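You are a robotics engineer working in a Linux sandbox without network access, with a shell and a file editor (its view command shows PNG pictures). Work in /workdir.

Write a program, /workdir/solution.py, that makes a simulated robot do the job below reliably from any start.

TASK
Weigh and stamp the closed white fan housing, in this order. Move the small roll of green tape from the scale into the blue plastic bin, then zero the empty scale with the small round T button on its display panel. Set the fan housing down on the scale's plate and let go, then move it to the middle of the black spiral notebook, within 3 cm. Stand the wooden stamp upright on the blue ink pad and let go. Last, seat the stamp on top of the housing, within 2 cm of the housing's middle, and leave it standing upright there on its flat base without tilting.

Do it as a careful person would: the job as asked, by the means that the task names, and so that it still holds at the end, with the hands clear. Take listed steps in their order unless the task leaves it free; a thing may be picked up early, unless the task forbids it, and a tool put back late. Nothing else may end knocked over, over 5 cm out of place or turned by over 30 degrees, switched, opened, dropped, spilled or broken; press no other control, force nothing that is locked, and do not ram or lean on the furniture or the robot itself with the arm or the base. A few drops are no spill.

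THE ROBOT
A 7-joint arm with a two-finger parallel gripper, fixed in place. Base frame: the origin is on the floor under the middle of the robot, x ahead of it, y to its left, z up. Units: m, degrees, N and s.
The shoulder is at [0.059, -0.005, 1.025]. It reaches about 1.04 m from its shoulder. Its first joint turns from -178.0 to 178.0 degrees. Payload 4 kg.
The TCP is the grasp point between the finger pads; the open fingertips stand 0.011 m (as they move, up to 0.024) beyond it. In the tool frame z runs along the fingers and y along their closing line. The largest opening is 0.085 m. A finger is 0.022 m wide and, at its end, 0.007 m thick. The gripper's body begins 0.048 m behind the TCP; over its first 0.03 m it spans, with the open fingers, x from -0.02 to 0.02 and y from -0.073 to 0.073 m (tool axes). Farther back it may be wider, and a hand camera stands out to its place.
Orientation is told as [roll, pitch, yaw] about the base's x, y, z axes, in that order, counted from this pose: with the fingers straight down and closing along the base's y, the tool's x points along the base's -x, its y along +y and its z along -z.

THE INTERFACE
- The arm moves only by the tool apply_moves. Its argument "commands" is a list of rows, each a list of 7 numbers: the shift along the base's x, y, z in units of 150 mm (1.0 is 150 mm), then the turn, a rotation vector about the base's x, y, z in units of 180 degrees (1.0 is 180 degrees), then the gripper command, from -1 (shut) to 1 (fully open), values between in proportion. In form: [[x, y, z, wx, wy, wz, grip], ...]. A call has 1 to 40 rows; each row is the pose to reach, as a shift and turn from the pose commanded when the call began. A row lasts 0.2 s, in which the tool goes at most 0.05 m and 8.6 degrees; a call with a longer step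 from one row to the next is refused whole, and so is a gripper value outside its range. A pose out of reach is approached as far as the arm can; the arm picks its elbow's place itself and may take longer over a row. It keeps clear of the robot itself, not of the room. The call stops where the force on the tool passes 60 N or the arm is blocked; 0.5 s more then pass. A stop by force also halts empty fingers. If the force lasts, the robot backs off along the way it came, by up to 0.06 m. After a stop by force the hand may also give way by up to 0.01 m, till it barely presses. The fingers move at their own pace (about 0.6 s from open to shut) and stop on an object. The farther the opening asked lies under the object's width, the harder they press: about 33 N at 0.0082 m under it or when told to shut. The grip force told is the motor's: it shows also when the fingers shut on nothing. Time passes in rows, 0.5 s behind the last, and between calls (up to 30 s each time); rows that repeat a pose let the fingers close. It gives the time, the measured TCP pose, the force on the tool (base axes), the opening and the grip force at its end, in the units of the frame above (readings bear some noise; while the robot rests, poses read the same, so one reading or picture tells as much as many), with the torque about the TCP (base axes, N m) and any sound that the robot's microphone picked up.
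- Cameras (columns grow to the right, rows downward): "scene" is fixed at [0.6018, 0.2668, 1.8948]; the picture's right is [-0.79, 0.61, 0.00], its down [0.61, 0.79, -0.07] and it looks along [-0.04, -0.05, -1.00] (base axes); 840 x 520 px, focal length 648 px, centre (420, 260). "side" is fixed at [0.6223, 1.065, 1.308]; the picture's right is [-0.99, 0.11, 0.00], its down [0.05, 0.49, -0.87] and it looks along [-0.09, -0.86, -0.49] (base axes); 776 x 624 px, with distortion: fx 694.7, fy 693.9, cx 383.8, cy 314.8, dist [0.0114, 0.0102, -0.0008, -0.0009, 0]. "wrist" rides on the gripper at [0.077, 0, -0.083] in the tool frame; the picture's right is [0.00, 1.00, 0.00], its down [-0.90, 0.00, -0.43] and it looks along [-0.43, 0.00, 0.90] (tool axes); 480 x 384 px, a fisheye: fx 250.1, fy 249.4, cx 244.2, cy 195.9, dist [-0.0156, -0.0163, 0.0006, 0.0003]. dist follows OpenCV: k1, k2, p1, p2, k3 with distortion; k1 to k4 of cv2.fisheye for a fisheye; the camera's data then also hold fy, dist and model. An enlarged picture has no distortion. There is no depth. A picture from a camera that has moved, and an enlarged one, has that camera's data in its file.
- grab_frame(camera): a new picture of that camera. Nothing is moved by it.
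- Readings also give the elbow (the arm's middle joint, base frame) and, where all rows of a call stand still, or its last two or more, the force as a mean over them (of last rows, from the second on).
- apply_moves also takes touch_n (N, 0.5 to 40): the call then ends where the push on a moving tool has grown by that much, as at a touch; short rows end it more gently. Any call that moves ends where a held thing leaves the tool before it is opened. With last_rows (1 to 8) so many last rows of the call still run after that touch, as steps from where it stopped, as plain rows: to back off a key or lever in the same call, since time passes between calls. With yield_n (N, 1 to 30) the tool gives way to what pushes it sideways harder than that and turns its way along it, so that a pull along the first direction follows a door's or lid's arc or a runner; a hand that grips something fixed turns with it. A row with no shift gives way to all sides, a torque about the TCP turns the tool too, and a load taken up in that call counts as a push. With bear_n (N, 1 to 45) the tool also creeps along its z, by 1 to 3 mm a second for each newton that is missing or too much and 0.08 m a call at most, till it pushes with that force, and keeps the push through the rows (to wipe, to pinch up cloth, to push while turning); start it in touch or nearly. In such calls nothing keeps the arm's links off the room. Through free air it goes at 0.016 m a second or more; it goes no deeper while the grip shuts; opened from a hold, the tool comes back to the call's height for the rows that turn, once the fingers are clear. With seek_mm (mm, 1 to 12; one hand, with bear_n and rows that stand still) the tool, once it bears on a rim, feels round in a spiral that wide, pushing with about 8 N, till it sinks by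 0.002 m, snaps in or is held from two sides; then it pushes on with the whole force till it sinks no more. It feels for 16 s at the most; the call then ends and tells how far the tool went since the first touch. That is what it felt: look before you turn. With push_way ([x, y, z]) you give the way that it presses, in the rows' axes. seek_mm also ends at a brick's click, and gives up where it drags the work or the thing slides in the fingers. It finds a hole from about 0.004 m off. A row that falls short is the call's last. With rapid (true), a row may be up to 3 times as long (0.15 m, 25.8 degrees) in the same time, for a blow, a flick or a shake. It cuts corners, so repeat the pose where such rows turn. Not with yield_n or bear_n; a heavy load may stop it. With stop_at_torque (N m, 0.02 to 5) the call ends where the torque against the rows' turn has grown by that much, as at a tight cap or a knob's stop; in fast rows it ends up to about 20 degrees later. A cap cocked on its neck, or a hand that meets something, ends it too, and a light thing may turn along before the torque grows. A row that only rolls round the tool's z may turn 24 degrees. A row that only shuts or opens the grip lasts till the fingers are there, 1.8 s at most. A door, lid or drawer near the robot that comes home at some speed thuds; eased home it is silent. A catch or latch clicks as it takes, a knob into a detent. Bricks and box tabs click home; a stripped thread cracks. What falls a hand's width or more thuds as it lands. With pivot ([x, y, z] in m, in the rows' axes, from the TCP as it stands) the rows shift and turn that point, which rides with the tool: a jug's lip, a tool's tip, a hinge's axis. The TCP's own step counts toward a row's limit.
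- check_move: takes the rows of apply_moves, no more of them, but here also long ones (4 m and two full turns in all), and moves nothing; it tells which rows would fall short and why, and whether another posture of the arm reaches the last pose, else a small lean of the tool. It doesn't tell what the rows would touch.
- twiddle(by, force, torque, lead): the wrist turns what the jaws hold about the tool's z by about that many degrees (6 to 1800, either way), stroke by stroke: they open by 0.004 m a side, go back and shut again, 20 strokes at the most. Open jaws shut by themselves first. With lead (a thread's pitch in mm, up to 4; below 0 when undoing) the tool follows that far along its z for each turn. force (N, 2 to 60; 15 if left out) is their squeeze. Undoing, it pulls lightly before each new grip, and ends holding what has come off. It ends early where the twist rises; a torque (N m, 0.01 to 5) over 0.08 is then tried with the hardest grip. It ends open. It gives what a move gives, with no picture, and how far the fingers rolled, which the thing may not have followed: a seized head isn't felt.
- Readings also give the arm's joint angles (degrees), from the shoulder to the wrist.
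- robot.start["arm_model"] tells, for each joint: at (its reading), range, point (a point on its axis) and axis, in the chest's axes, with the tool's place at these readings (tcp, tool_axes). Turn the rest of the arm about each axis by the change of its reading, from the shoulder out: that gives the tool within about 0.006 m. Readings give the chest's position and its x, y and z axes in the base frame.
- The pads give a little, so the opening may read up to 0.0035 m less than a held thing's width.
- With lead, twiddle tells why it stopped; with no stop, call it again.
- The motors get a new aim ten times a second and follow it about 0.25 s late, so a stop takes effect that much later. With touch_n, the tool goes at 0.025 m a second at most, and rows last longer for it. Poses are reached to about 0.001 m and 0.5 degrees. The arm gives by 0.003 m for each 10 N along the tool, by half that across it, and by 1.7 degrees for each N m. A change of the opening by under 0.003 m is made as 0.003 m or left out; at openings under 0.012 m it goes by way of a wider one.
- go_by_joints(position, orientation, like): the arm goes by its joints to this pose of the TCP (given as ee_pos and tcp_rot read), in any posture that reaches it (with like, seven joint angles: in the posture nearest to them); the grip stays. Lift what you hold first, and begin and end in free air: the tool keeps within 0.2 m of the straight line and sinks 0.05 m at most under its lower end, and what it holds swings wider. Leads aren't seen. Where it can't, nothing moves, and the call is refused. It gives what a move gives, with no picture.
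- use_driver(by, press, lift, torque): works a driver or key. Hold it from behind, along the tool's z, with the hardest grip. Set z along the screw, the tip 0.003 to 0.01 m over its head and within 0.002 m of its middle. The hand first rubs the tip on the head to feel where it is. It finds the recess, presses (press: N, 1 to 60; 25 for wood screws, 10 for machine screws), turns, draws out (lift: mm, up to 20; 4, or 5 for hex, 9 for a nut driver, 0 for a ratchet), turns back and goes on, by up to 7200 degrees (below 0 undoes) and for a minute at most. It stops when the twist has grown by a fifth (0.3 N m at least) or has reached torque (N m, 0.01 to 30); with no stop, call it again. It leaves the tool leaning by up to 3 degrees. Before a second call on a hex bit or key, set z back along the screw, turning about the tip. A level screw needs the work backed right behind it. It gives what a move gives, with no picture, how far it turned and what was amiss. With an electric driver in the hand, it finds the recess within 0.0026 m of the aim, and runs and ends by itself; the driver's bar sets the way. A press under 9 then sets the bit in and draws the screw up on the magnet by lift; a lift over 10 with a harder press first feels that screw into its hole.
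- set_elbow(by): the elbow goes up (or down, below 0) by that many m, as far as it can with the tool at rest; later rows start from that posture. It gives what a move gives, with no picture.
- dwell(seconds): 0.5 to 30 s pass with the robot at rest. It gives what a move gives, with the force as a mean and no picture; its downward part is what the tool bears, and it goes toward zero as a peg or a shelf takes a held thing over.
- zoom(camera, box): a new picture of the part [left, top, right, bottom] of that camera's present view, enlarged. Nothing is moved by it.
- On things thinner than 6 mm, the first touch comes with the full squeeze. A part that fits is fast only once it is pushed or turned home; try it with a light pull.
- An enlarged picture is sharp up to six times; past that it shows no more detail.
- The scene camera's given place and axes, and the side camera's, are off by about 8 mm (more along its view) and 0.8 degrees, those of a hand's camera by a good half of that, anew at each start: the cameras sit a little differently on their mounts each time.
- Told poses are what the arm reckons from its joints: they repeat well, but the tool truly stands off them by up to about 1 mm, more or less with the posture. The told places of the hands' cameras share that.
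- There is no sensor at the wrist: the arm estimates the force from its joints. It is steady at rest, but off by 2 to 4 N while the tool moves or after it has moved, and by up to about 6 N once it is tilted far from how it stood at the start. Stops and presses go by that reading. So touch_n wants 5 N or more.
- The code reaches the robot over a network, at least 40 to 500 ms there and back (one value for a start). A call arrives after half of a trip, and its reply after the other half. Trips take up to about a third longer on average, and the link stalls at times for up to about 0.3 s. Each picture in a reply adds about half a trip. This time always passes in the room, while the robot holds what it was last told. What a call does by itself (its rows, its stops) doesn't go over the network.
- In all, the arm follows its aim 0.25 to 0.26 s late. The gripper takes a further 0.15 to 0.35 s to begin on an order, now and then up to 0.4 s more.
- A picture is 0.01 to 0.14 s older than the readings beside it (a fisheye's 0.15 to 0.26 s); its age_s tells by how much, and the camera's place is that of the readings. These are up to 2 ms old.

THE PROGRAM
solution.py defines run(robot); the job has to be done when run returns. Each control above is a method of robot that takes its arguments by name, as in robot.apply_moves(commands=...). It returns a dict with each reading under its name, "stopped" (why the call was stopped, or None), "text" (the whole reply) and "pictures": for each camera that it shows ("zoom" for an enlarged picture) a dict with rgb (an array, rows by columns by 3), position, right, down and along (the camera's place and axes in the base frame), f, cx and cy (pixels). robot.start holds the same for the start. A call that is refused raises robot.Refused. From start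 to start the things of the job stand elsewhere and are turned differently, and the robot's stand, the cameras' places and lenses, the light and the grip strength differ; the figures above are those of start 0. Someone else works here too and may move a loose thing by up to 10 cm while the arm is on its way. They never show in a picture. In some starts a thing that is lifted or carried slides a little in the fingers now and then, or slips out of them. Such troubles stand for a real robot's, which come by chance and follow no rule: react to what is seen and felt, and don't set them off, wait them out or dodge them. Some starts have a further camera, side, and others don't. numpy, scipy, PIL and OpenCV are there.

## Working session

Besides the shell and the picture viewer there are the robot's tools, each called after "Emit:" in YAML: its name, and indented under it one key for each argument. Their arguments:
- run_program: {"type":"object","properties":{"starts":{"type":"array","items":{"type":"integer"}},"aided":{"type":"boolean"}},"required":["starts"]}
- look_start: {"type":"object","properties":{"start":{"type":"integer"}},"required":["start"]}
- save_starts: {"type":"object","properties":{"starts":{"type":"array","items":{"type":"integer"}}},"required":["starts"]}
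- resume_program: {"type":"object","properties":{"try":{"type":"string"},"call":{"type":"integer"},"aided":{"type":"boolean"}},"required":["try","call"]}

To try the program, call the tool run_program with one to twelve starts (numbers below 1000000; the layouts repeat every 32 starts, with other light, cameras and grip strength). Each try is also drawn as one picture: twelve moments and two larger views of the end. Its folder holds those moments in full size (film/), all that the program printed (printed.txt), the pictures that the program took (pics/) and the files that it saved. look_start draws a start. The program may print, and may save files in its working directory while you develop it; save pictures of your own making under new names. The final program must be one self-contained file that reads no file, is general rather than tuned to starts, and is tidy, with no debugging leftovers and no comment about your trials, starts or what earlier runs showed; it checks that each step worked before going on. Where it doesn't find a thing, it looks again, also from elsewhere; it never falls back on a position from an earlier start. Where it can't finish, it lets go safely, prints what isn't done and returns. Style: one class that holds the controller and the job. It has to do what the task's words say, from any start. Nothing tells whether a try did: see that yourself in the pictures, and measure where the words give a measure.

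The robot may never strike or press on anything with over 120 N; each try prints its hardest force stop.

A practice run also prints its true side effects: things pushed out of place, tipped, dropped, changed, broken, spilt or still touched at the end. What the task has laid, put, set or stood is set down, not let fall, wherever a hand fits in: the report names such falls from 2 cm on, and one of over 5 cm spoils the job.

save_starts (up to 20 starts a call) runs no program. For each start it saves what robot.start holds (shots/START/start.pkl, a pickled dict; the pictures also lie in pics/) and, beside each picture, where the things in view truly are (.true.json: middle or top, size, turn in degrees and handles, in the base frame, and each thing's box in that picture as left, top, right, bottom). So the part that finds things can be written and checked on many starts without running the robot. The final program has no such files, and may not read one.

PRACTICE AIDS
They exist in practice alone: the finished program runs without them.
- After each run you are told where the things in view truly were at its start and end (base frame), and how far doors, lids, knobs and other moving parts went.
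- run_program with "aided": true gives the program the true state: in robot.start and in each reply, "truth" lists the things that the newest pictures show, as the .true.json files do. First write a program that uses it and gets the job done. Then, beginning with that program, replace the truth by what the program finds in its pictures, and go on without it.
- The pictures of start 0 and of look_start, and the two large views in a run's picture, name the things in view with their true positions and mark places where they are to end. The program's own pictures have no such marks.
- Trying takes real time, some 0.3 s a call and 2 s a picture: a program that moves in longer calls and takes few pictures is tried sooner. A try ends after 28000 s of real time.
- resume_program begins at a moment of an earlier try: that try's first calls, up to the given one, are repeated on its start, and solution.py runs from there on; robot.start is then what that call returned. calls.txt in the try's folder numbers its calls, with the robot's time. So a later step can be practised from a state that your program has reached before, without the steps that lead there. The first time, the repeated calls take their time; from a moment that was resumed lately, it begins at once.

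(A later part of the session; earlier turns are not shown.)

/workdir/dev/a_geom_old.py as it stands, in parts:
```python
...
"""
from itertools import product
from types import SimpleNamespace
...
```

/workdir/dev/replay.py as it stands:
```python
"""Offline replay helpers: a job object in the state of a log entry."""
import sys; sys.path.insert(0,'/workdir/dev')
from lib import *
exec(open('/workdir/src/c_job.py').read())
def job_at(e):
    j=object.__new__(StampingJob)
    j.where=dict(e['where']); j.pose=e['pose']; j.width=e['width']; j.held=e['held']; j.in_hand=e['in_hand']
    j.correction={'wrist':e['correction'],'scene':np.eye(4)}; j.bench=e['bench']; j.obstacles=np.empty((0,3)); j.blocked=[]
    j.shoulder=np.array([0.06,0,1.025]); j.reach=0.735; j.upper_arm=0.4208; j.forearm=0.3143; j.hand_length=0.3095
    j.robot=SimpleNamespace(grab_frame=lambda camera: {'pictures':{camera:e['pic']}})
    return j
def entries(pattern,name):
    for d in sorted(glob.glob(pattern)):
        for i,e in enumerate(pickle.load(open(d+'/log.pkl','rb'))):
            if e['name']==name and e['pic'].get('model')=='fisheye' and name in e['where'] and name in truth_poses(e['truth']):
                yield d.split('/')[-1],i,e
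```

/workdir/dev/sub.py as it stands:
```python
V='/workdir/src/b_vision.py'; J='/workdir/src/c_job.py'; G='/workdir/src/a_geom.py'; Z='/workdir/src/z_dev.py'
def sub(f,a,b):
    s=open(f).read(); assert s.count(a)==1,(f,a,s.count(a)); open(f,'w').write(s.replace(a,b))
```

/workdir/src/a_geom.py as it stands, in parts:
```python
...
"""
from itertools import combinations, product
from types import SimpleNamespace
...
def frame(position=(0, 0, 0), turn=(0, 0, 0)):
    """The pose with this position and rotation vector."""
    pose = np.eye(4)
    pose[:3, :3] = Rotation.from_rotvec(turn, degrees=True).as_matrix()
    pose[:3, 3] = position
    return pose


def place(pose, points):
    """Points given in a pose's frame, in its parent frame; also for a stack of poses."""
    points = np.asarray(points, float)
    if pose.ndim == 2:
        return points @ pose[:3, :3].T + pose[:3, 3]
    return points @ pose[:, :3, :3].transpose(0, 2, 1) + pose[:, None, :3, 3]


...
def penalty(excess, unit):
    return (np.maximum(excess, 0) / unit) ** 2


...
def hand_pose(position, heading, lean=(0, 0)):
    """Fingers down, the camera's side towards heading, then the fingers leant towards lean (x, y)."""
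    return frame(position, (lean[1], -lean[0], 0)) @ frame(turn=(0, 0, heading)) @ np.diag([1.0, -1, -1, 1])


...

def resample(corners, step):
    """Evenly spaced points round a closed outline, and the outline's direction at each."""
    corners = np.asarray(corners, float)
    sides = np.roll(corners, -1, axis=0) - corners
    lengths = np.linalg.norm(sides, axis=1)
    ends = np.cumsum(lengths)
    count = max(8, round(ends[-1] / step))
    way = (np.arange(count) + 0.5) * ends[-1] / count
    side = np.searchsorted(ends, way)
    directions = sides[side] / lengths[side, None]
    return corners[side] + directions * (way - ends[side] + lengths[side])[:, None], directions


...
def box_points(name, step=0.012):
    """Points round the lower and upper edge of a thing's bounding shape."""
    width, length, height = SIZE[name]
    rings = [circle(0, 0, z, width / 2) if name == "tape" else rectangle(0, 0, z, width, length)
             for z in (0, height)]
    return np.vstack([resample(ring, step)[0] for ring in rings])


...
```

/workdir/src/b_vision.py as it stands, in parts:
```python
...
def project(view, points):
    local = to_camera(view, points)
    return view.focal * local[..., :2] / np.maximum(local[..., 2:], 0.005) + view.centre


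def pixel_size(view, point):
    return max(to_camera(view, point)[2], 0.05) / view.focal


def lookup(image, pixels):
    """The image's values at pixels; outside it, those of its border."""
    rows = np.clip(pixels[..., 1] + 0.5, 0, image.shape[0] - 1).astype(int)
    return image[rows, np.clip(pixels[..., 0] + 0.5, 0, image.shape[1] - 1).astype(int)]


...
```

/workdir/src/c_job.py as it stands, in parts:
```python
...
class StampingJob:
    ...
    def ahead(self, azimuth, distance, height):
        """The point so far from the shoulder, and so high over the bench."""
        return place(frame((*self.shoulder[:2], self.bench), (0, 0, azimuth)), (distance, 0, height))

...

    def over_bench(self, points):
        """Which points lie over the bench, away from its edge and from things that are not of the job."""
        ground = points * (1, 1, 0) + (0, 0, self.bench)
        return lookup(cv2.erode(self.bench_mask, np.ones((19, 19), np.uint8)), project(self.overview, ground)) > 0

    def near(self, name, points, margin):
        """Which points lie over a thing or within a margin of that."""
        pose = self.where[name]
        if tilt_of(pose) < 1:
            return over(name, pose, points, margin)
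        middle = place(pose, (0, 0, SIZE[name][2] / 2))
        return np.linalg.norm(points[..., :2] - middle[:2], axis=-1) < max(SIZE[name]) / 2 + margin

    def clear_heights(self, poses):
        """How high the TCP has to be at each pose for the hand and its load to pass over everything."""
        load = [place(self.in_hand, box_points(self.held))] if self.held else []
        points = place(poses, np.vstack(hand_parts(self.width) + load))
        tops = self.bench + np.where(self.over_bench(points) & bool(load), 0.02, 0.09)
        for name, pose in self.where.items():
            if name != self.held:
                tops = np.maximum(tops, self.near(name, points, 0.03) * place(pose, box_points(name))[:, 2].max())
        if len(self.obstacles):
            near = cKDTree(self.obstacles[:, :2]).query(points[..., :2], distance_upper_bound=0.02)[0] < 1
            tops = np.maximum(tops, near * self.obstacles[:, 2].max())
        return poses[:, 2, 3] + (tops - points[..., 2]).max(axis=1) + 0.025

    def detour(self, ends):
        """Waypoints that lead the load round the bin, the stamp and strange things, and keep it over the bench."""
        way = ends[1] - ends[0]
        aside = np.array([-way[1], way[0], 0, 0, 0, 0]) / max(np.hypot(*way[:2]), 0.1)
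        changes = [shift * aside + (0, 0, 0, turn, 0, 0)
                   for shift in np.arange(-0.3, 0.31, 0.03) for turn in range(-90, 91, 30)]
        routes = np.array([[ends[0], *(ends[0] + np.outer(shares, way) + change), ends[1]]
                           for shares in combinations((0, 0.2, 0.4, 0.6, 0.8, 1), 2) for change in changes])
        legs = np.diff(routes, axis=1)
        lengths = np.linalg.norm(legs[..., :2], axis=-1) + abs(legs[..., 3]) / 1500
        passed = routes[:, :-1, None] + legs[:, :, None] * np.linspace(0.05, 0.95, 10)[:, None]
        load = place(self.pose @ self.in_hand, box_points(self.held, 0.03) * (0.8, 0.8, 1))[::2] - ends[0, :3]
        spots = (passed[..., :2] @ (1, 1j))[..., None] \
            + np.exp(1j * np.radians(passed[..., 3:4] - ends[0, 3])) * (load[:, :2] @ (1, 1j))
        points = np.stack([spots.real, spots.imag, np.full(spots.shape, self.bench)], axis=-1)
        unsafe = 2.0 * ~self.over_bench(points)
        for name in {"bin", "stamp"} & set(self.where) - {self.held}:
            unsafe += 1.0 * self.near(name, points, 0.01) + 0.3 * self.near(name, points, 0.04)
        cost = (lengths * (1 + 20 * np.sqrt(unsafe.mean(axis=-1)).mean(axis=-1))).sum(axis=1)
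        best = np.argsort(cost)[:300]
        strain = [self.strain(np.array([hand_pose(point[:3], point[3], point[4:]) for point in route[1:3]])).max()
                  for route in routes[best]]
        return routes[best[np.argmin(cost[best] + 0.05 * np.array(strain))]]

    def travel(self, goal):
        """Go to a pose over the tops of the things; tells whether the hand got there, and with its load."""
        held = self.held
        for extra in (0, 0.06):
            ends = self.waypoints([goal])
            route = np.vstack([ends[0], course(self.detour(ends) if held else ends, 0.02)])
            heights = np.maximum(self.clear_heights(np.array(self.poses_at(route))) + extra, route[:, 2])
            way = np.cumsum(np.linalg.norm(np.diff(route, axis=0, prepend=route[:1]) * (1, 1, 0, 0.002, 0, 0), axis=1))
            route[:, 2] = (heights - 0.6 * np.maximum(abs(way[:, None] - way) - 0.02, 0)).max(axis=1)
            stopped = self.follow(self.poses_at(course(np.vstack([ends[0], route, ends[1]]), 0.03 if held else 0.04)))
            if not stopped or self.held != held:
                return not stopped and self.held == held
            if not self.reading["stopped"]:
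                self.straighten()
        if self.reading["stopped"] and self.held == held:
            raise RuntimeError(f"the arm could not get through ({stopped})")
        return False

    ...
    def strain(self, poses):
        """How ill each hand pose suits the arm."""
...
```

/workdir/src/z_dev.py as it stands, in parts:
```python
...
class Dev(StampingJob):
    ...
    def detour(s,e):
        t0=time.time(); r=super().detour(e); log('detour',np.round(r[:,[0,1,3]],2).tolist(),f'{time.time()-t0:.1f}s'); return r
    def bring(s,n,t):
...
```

```bash
cd /workdir && sed -n '/BRING housing scale/,/BRING housing notebook/p' runs/021_start135/dev.txt | cut -c1-210 | grep -v "^ [ 0-9-][0-9. -]*\]" | head -50; sed -n '/#104 t=233/,/pick stamp True/p' runs/021_start135/dev.txt | cut -c1-210; cat dev/route.py
```

```text
BRING housing scale
  #34 t=93.5 n=8  ee=[0.492, 0.4211, 0.9197] err=[ 0.2 -0.2 -0.3] w=0.0847 F=[-1.1, 1.7, 0.2] j=[58, 48, 32, 62, -24, 77, 15]  
find scale pic11 [1.85 1.2  1.23 1.85] 0.5s at [0.516  0.4459 0.76  ] yaw -45 tilt 0 d=0.9 ERR [-0.3  0.6 -0. ] truetilt 0
  #37 t=98.0 n=15  ee=[0.1607, 0.6464, 0.9201] err=[-0.2 -0.1  0.1] w=0.0847 F=[0.4, 1.2, 0.6] j=[89, 55, 24, 44, -19, 84, 8]  
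find housing pic13 [1.86 1.87 1.88 0.79 0.59 0.56 0.61 0.57 0.56 1.86] 1.1s at [0.1626 0.6802 0.7622] yaw -45 tilt 0 d=4.4 ERR [-0.4  0.2  1.7] truetilt 0
obstacles housing 0
grasp housing [0.012 0.006 0.025] head 180 lean [0. 0.] 0.2s
  #40 t=102.4 n=12  ee=[0.175, 0.6754, 0.8622] err=[ 0.1 -0.2  0. ] w=0.0641 F=[-0.3, 1.6, 1.3] j=[84, 63, 15, 36, -13, 82, 59]  
  #41 t=105.2 n=11 {'touch_n': 10} ee=[0.1747, 0.6757, 0.8322] err=[-0.2  0.1  0. ] w=0.0641 F=[0.7, 0.9, -0.5] j=[84, 64, 14, 39, -13, 78, 60]  
find housing pic15 [1.73 1.74 1.74 1.07 0.35 0.69 0.83 0.83 0.47 1.73] 1.0s at [0.1624 0.6802 0.7609] yaw -45 tilt 0 d=1.3 ERR [-0.6  0.2  0.4] truetilt 0
  #43 t=109.5 n=14 {'touch_n': 8} ee=[0.1747, 0.6757, 0.786] err=[-0.1  0.2  0.1] w=0.0641 F=[0.5, 0.7, 1.1] j=[84, 67, 13, 42, -13, 73, 60]  
  #44 t=111.4 n=2  ee=[0.1754, 0.6758, 0.786] err=[0.7 0.1 0. ] w=0.0519 F=[0.4, 0.9, 0.0] j=[84, 67, 13, 42, -13, 73, 60]  
  #45 t=113.4 n=7  ee=[0.1753, 0.6756, 0.806] err=[-0.1 -0.2  0. ] w=0.0519 F=[-0.4, 0.5, -0.2] j=[84, 65, 13, 41, -13, 75, 60]  
pick housing True
detour [[0.18, 0.68, 134.7], [0.17, 0.36, 128.62], [0.31, 0.27, 92.53], [0.53, 0.45, 44.49]] 0.4s
  #46 t=118.0 n=35  ee=[0.229, 0.3206, 0.9007] err=[-299.7 -129.2   67.6] w=0.0389 F=[-0.6, 0.8, 0.7] j=[80, 19, 24, 116, -11, 48, 63] STOP stopped in row 20: the held thing left the tool; the commanded pose is
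put housing PUTFAIL
  #47 t=121.4 n=14  ee=[0.4915, 0.4209, 0.9192] err=[ 0.5 -0.5 -0.8] w=0.0847 F=[0.0, 0.9, 0.7] j=[61, 49, 38, 62, -28, 78, 17]  
find scale pic16 [1.86 1.22 1.23 1.86] 0.5s at [0.5162 0.4461 0.76  ] yaw -45 tilt 0 d=0.3 ERR [-0.1  0.9 -0. ] truetilt 0
  #50 t=126.1 n=12  ee=[0.2026, 0.2982, 0.9209] err=[-0.7  0.3  0.9] w=0.0847 F=[0.3, 1.1, 0.3] j=[81, 12, 20, 119, -6, 49, 7]  
find housing pic18 [ 1.75  1.78  1.75  0.53  0.43  0.56  0.61  0.6   0.55 -0.53] 1.3s at [0.1692 0.3349 0.7622] yaw -58 tilt 0 d=50.2 ERR [1.2 0.9 1.7] truetilt 0
  #53 t=129.2 n=7  ee=[0.1106, 0.233, 0.9467] err=[ 0.1 -0.3 -0.3] w=0.0847 F=[-0.2, 0.7, 0.1] j=[90, -2, 12, 129, 0, 53, 0]  
  #55 t=131.3 n=6  ee=[0.0784, 0.2056, 0.9472] err=[0.7 0.2 0.2] w=0.0847 F=[-0.5, 0.9, 0.7] j=[92, -6, 7, 133, 1, 54, -1]  
obstacles housing 0
grasp housing [0.012 0.006 0.025] head 180 lean [0. 0.] 0.4s
  #57 t=134.3 n=10  ee=[0.1801, 0.3277, 0.8621] err=[-0.1  0.1 -0.1] w=0.0641 F=[-0.5, 1.4, 0.7] j=[77, 21, 9, 120, -5, 39, 57]  
  #58 t=136.9 n=10 {'touch_n': 10} ee=[0.1795, 0.3276, 0.8317] err=[-0.7 -0.  -0.5] w=0.0641 F=[-0.7, 1.0, 1.3] j=[76, 25, 8, 122, -6, 33, 58]  
find housing pic22 [1.81 1.81 1.82 0.87 0.7  0.66 0.69 0.24 0.53 1.81] 2.4s at [0.1684 0.3347 0.7608] yaw -58 tilt 0 d=1.6 ERR [0.4 0.7 0.3] truetilt 0
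  #60 t=141.3 n=14 {'touch_n': 8} ee=[0.1797, 0.3279, 0.7864] err=[0.4 0.5 0.6] w=0.0641 F=[0.0, 1.2, 0.3] j=[74, 32, 5, 124, -7, 25, 59]  
  #61 t=143.2 n=2  ee=[0.1797, 0.3278, 0.7864] err=[ 0.  -0.1  0. ] w=0.0519 F=[0.0, 0.5, 2.6] j=[74, 32, 5, 124, -7, 25, 59]  
  #62 t=145.2 n=7  ee=[0.1802, 0.3274, 0.8065] err=[ 0.4 -0.4  0.1] w=0.0519 F=[0.7, 0.5, -0.9] j=[74, 29, 6, 124, -6, 28, 58]  
pick housing True
detour [[0.18, 0.33, 121.6], [0.35, 0.29, 120.83], [0.42, 0.32, 105.44], [0.53, 0.45, 44.67]] 0.3s
  #63 t=151.1 n=25  ee=[0.5281, 0.4506, 0.8332] err=[-0.9  0.2 -0.4] w=0.0519 F=[-0.3, 1.0, -0.3] j=[54, 59, 28, 54, -25, 72, 14]  
track housing True 0.0 tilt 0
find scale pic23 [1.78 0.94 1.07 1.78] 0.3s at [0.5159 0.4458 0.76  ] yaw -45 tilt 0 d=0.4 ERR [-0.3  0.5 -0. ] truetilt 0
  #65 t=153.8 n=8 {'touch_n': 7} ee=[0.5295, 0.4501, 0.816] err=[ 0.5 -0.3  0.4] w=0.0519 F=[-0.1, 1.1, -0.4] j=[54, 60, 27, 54, -25, 71, 14]  
  #66 t=156.9 n=21 {'touch_n': 5} ee=[0.5294, 0.4503, 0.8044] err=[ 0.4 -0.1 12.8] w=0.0519 F=[-0.1, 0.6, 1.4] j=[54, 61, 27, 55, -25, 70, 14] STOP stopped in row 12: the force on the tool changed by as much as
  #67 t=158.3 n=2  ee=[0.5294, 0.4503, 0.8044] err=[0. 0. 0.] w=0.0641 F=[0.0, 0.5, 1.2] j=[54, 61, 27, 55, -25, 70, 14]  
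  #68 t=160.4 n=8  ee=[0.5294, 0.4507, 0.8747] err=[-0.2  0.5  0.3] w=0.0641 F=[0.5, 0.7, -0.1] j=[53, 57, 27, 50, -23, 78, 12]  
put housing True
  #69 t=162.4 n=7  ee=[0.5082, 0.4384, 0.9377] err=[-0.3 -0.1 -0.3] w=0.0847 F=[-0.5, 1.8, 0.3] j=[55, 50, 28, 52, -20, 82, 11]  
find housing pic24 [1.73 1.74 1.74 1.71 0.71 0.82 0.77 1.05 1.06 0.68 0.8  1.73] 1.3s at [0.534  0.4624 0.7785] yaw -135 tilt 0 d=0.9 ERR [1.  0.4 0. ] truetilt 0
find scale pic25 [1.84 1.21 1.04 1.84] 0.8s at [0.5162 0.4461 0.76  ] yaw -45 tilt 0 d=0.1 ERR [-0.   0.8 -0. ] truetilt 0
confirm housing scale True [0.9 0.1 0.5]
BRING housing notebook
  #104 t=233.0 n=25  ee=[0.3271, 0.3851, 0.8807] err=[-12.8 156.1   1.7] w=0.0 F=[-1.2, 1.3, 1.3] j=[61, 31, 9, 97, -6, 52, 35] STOP stopped in row 10: the held thing left the tool; the commanded pose is now th
put stamp PUTFAIL
  #105 t=235.8 n=11  ee=[0.313, 0.2072, 0.9202] err=[0.1 0.1 0.2] w=0.0853 F=[-0.6, 1.6, 0.3] j=[57, 12, 21, 119, -6, 49, 7]  
find pad pic38 [1.66 1.09 1.01 1.66] 0.3s at [0.3399 0.2296 0.76  ] yaw 167 tilt 0 d=0.7 ERR [ 0.9  0.6 -0. ] truetilt 0
  #108 t=238.6 n=8  ee=[0.3067, 0.3572, 0.9196] err=[-0.3  0.1 -0.4] w=0.0853 F=[-0.6, 0.8, 1.0] j=[66, 25, 16, 100, -8, 56, 8]  
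find stamp pic40 [ 1.02  0.94  0.89  1.66  1.66  0.75  0.73  0.71  0.69  1.33  1.66  0.66
  0.68  0.67  0.64  1.08  1.08  0.72  0.72  0.65  0.8   1.04  1.09  0.97
  0.75  0.73  0.65 -0.27] 0.7s at [0.3079 0.4018 0.7731] yaw -76 tilt 91 d=168.7 ERR [ 1.5  0.7 -2.5] truetilt 89
obstacles stamp 0
grasp stamp [0.    0.01  0.082] head 90 lean [ -0. -35.] 0.1s
  #111 t=246.9 n=16  ee=[0.169, 0.3674, 0.824] err=[ 0.8 -0.4 -0.3] w=0.0603 F=[-1.3, 1.3, -2.2] j=[109, 48, -8, 127, 78, 62, -175]  
  #112 t=248.3 n=10 {'touch_n': 10} ee=[0.1762, 0.3697, 0.8197] err=[-16.1  -4.   12.3] w=0.0603 F=[-1.7, 1.5, -1.6] j=[111, 48, -3, 128, 78, 59, -175] STOP it fell short 
  #113 t=250.3 n=7  ee=[0.1349, 0.3599, 0.8473] err=[-1.1 -0.1 -0.5] w=0.0603 F=[-0.1, 1.7, -1.4] j=[114, 44, -8, 126, 70, 64, -171]  
pick stamp PICKFAIL
  #114 t=254.8 n=14  ee=[0.313, 0.2069, 0.9196] err=[ 0.2 -0.5 -0.4] w=0.0853 F=[0.3, 1.2, 0.7] j=[-14, 31, -75, 117, 35, 58, -39]  
find pad pic42 [1.67 1.07 0.85 1.67] 0.3s at [0.3401 0.2298 0.76  ] yaw 167 tilt 0 d=0.6 ERR [ 1.1  0.8 -0. ] truetilt 0
  #117 t=257.9 n=9  ee=[0.2895, 0.373, 0.9336] err=[-0.   1.   0.5] w=0.0853 F=[0.8, 0.7, 0.4] j=[18, 42, -68, 96, 41, 71, -37]  
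find stamp pic44 [0.99 0.98 1.   1.64 1.65 0.7  0.72 0.64 0.65 1.43 1.65 0.73 0.74 0.42
 0.66 0.74 0.56 0.98 0.98 0.85 0.85 0.76 1.09 0.98 0.88 0.88 0.88 1.65] 0.7s at [0.3078 0.4019 0.7724] yaw -76 tilt 91 d=0.7 ERR [ 1.4  0.7 -3.1] truetilt 89
obstacles stamp 0
grasp stamp [0.    0.014 0.078] head 90 lean [ -0. -50.] 0.1s
  #120 t=262.7 n=14  ee=[0.1836, 0.3704, 0.8416] err=[-0.3 -0.9 -0.1] w=0.0603 F=[-1.5, 0.1, -0.8] j=[93, 34, -12, 128, 75, 50, -156]  
  #121 t=265.5 n=11 {'touch_n': 10} ee=[0.2036, 0.3767, 0.8197] err=[0.7 0.7 0.7] w=0.0603 F=[-1.6, 0.5, -2.0] j=[91, 38, -10, 128, 81, 48, -160]  
find stamp pic46 [1.05 1.05 1.06 1.61 1.62 0.72 0.67 0.84 0.85 1.53 1.62 0.72 0.65 0.85
 0.74 1.02 1.25 0.85 0.82 0.95 0.8  1.24 1.25 0.68 0.88 1.48 0.9  1.62] 1.0s at [0.3079 0.4019 0.7737] yaw -76 tilt 91 d=1.3 ERR [ 1.5  0.8 -1.9] truetilt 89
  #123 t=269.6 n=13 {'touch_n': 8} ee=[0.2314, 0.3832, 0.7849] err=[-0.1 -0.  -1.3] w=0.0603 F=[-1.4, 0.3, -0.7] j=[89, 44, -7, 128, 90, 45, -166]  
  #124 t=271.0 n=2  ee=[0.2315, 0.3832, 0.7858] err=[0.1 0.  0.9] w=0.0296 F=[-1.2, 0.0, -0.6] j=[89, 44, -8, 128, 90, 45, -166]  
  #125 t=273.0 n=7  ee=[0.2191, 0.3802, 0.8007] err=[ 0.3  0.  -0.2] w=0.0296 F=[-1.4, 0.8, -0.5] j=[90, 41, -9, 128, 86, 46, -163]  
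pick stamp True
"""Offline: draw the carry routes for logged runs on the scene picture."""
import sys; sys.path.insert(0,'/workdir/dev')
import replay; from replay import *
from multiprocessing import Pool
cv2.setNumThreads(1)
def one(d):
    L=pickle.load(open(d+'/log.pkl','rb')); v=make_view(L[0]['pic']); w=L[1]['where']
    mask=bare_bench(v,[place(w[n],p) for n in w for p in MODELS[n].parts])
    err=L[2]['where']['scale'][:3,3]-w['scale'][:3,3]; v.pose=frame(err)@v.pose
    im=(v.rgb[:,:,::-1]*255*(0.6+0.4*cv2.erode(mask,np.ones((19,19),np.uint8))[...,None])).astype(np.uint8).copy(); info=[]
    for i,e in enumerate(L):
        if e['held'] and not L[i-1]['held'] and e['held']!='tape':
            j=job_at(e); j.overview,j.bench_mask=v,mask; goal=e['pose']; j.pose=raised(j.where[j.held]@np.linalg.inv(j.in_hand),0.02); j.reading={'joint angles':[0]*7}; out=[]
            j.follow=lambda poses,**k: out.extend(poses); t0=time.time(); j.travel(goal); col=[(0,0,255),(0,255,255),(255,0,255),(255,255,0)][len(info)%4]
            hs=[(p@j.in_hand)[2,3]-j.bench for p in out]; info.append(f"{j.held[0]} n{len(out)} h{np.median(hs)*100:.0f}/{max(hs)*100:.0f}")
            for p in out:
                q=p@j.in_hand; q[2,3]=j.bench; a,b=project(v,place(q,[(-SIZE[j.held][0]/2,0,0),(SIZE[j.held][0]/2,0,0)])).astype(int)
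                cv2.line(im,tuple(a.tolist()),tuple(b.tolist()),col,1)
    c=project(v,np.mean([p[:3,3] for p in w.values()],axis=0)).astype(int); im=np.pad(im,((300,300),(300,300),(0,0)))[c[1]+70:c[1]+530,c[0]+60:c[0]+540].copy()
    cv2.putText(im,d.split('start')[1]+' '+' '.join(info),(2,14),0,0.45,(255,255,255),1); return im
with Pool(2) as P: ims=P.map(one,[glob.glob(f'runs/0[01][0189]_start{s}')[-1] for s in sys.argv[1:]],1)
cv2.imwrite('/tmp/m.png',grid(ims,4))
```

View /workdir/runs/021_start135/film.png

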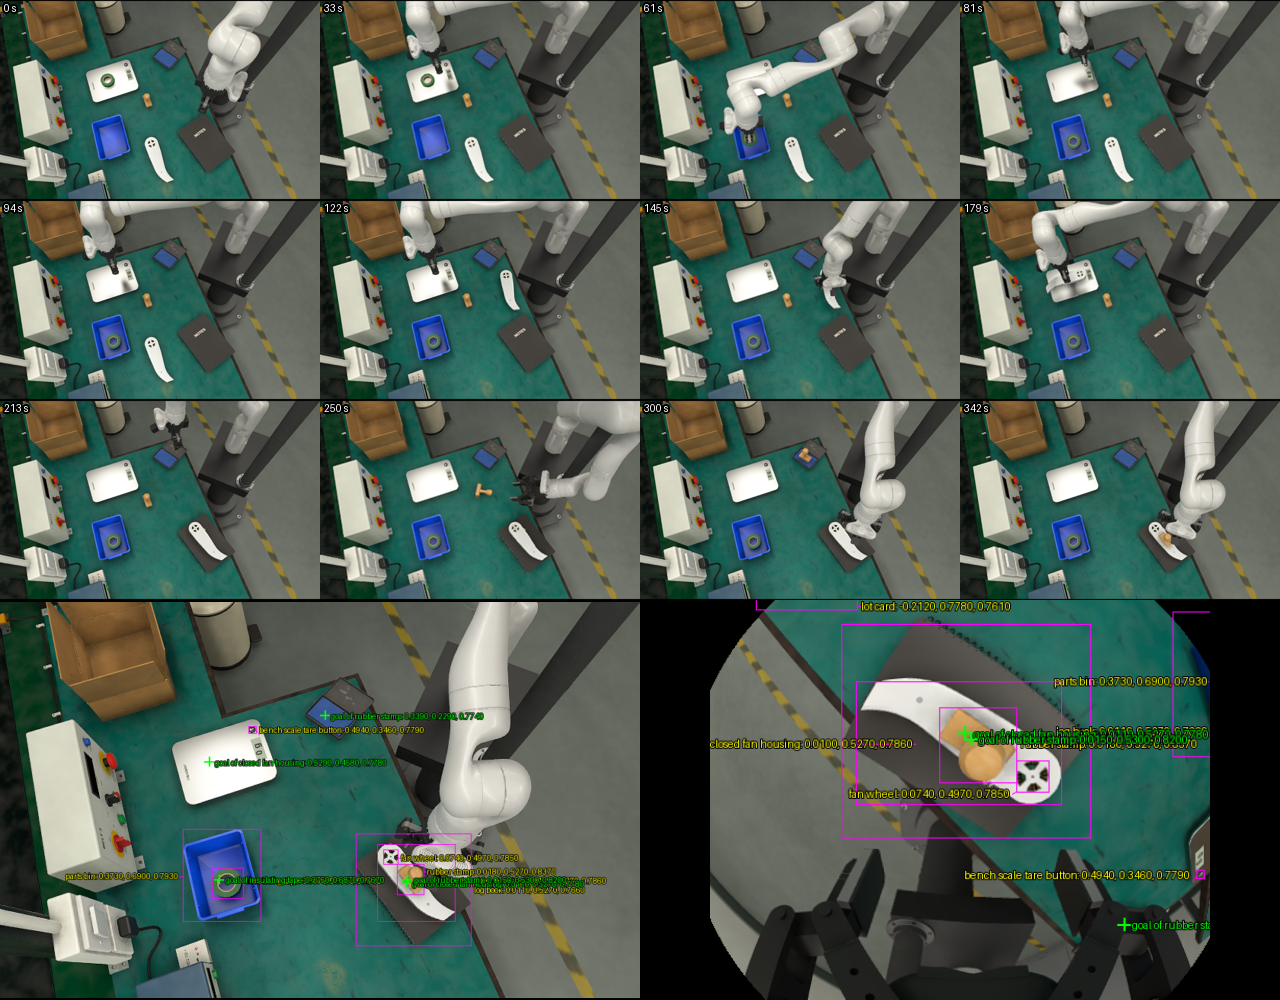

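```bash
cd /workdir && cat dev/replay.py | head -40; sed -i "s#glob.glob(f'runs/0\[01\]\[0189\]_start{s}')\[-1\]#sorted(x for x in glob.glob(f'runs/0*_start{s}') if x[5:8] in ('009','010','011','016','017') or x[5:8]>='021')[-1]#" dev/route.py && tail -3 dev/route.py && time python dev/route.py 135 129 130 132 133 134 136 137 138 139 104 102
```

```text
"""Offline replay helpers: a job object in the state of a log entry."""
import sys; sys.path.insert(0,'/workdir/dev')
from lib import *
exec(open('/workdir/src/c_job.py').read())
def job_at(e):
    j=object.__new__(StampingJob)
    j.where=dict(e['where']); j.pose=e['pose']; j.width=e['width']; j.held=e['held']; j.in_hand=e['in_hand']
    j.correction={'wrist':e['correction'],'scene':np.eye(4)}; j.bench=e['bench']; j.obstacles=np.empty((0,3)); j.blocked=[]
    j.shoulder=np.array([0.06,0,1.025]); j.reach=0.735; j.upper_arm=0.4208; j.forearm=0.3143; j.hand_length=0.3095
    j.robot=SimpleNamespace(grab_frame=lambda camera: {'pictures':{camera:e['pic']}})
    return j
def entries(pattern,name):
    for d in sorted(glob.glob(pattern)):
        for i,e in enumerate(pickle.load(open(d+'/log.pkl','rb'))):
            if e['name']==name and e['pic'].get('model')=='fisheye' and name in e['where'] and name in truth_poses(e['truth']):
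                yield d.split('/')[-1],i,e
    cv2.putText(im,d.split('start')[1]+' '+' '.join(info),(2,14),0,0.45,(255,255,255),1); return im
with Pool(2) as P: ims=P.map(one,[sorted(x for x in glob.glob(f'runs/0*_start{s}') if x[5:8] in ('009','010','011','016','017') or x[5:8]>='021')[-1] for s in sys.argv[1:]],1)
cv2.imwrite('/tmp/m.png',grid(ims,4))
real	0m6.612s
user	0m10.303s
sys	0m1.532s
```

View /tmp/m.png

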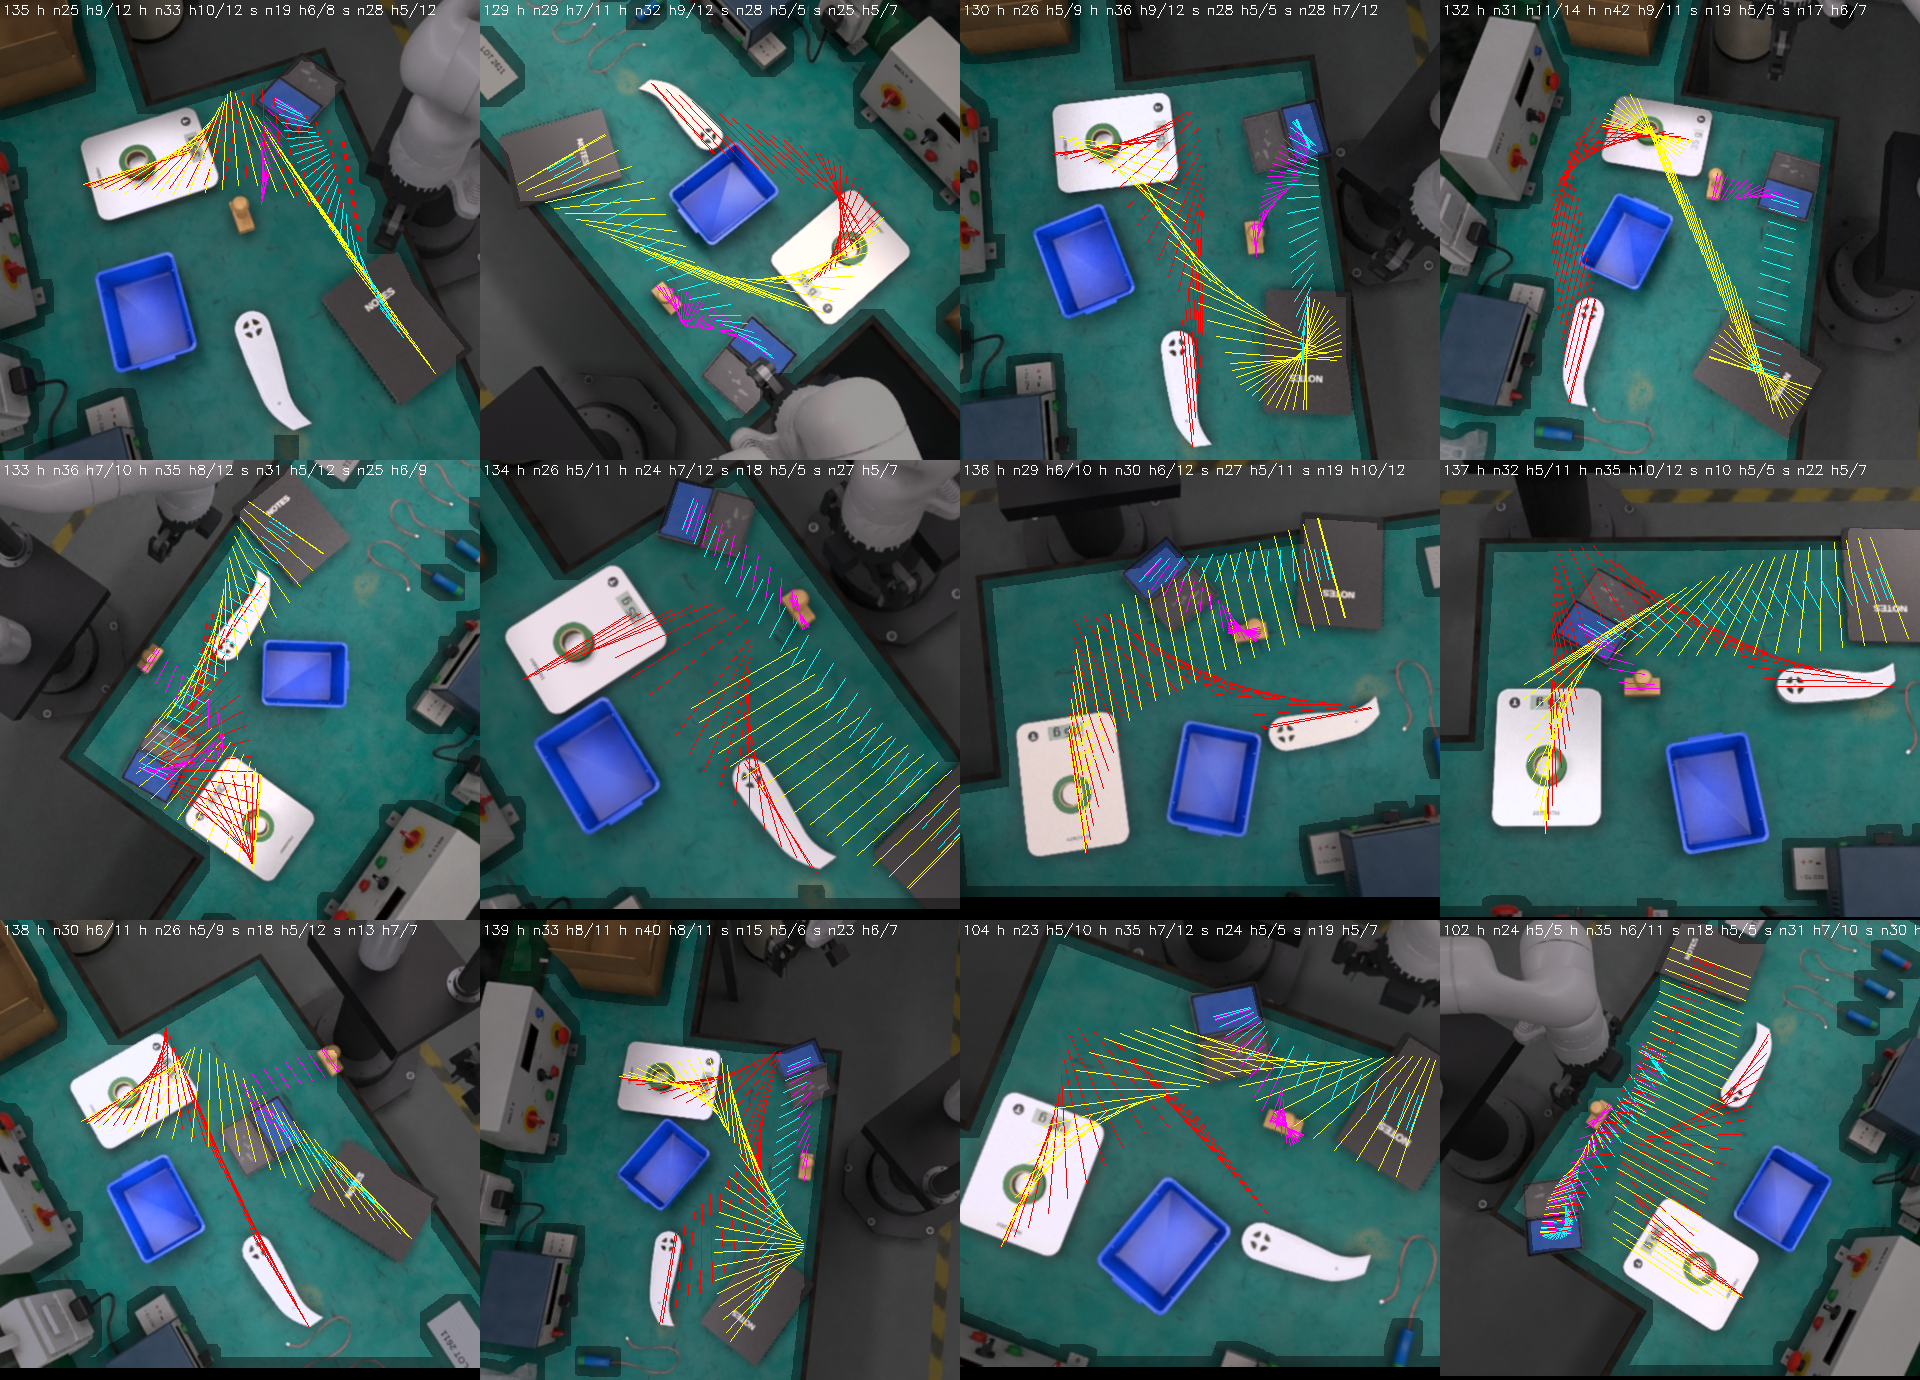

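```bash
cd /workdir && cp -r src /tmp/src_v4a && python - <<'E'
exec(open('dev/sub.py').read())
s=open(J).read()
a=s.index('    def over_bench(self, points):'); b=s.index('    def near(self, name, points, margin):')
s=s[:a]+'''    def room(self, points):
        """How far each point lies from the bench's edge and from things that are not of the job."""
        ground = points * (1, 1, 0) + (0, 0, self.bench)
        distances = cv2.distanceTransform(self.bench_mask, cv2.DIST_L2, 3)
        return lookup(distances, project(self.overview, ground)) * pixel_size(self.overview, self.ahead(0, 0.5, 0))

    def cluttered(self, points):
        """Which points lie by things that are not of the job; the air between robot and bench is free."""
        bare = self.room(np.linspace(self.shoulder + 0 * points, points, 25)) > 0.016
        return bare.any(axis=0) & ~bare[-1]

'''+s[b:]
a=s.index('    def detour(self, ends):'); b=s.index('    def travel(self, goal):')
s=s[:a]+'''    def hazard(self, poses):
        """How bad it would be to lose the load at each hand pose; 1 over the open bench."""
        points = place(poses, place(self.in_hand, box_points(self.held, 0.03) * (0.8, 0.8, 1))[::2])
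        unsafe = 1.0 * (self.room(points) < 0.005)
        for name in {"bin", "stamp"} & set(self.where) - {self.held}:
            unsafe += 1.0 * self.near(name, points, 0.01) + 0.06 * self.near(name, points, 0.04)
        return 1 + 40 * np.sqrt(unsafe.mean(axis=1)) + penalty(0.11 - self.room(points.mean(axis=1)), 0.02)

    def detour(self, ends):
        """Waypoints that lead the load round the bin, the stamp and strange things, and keep it over the bench."""
        way = ends[1] - ends[0]
        aside = np.array([-way[1], way[0], 0, 0, 0, 0]) / max(np.hypot(*way[:2]), 0.1)
        changes = np.array([shift * aside + (0, 0, 0, turn, 0, 0)
                            for shift in np.linspace(-0.3, 0.3, 31) for turn in range(-90, 91, 15)])
        line = ends[0] + np.outer(np.linspace(-0.3, 1.3, 27).clip(0, 1), way)
        turns = np.array([frame(turn=(0, 0, -turn)) for turn in changes[:, 3]])
        rates = []
        for point in line:
            poses = hand_pose(point[:3], point[3], point[4:]) @ turns
            poses[:, :3, 3] += changes[:, :3]
            rates.append(self.hazard(poses) + 0.3 * self.strain(poses))
        route = cheapest_route(line[:, None] + changes, np.array(rates))
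        return np.vstack([ends[0], (route[:-2] + route[1:-1] + route[2:]) / 3, ends[1]])

'''+s[b:]
open(J,'w').write(s)
sub(J,'''        tops = self.bench + np.where(self.over_bench(points) & bool(load), 0.02, 0.09)
''','''        tops = self.bench + np.where(self.cluttered(points) | (not load), 0.09, 0.02)
''')
sub(G,'''def resample(corners, step):''','''def cheapest_route(stations, rates):
    """One waypoint from each station, with the middle ones at both ends; rates are the costs of a metre there."""
    choice = stations.shape[1] // 2
    costs, origins = np.where(np.arange(stations.shape[1]) == choice, 0, np.inf), []
    for step in range(1, len(stations)):
        legs = (stations[step][:, None] - stations[step - 1])[..., [0, 1, 3]] * (1, 1, 0.0015)
        lengths = np.linalg.norm(legs, axis=-1)
        totals = costs + lengths * (rates[step][:, None] + rates[step - 1]) / 2 + penalty(lengths - 0.06, 0.01)
        costs = totals.min(axis=1)
        origins.append(totals.argmin(axis=1))
    choices = [choice]
    for origin in origins[::-1]:
        choices.append(origin[choices[-1]])
    return stations[np.arange(len(stations)), choices[::-1]]


def resample(corners, step):''')
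sub(G,'from itertools import combinations, product','from itertools import product')
sub(Z,"np.round(r[:,[0,1,3]],2).tolist()","np.round(r[::5,[0,1,3]],2).tolist()")
E
time python dev/route.py 135 129 130 132 133 134 136 137 138 139 104 102
```

```text
real	0m7.128s
user	0m12.183s
sys	0m0.605s
```

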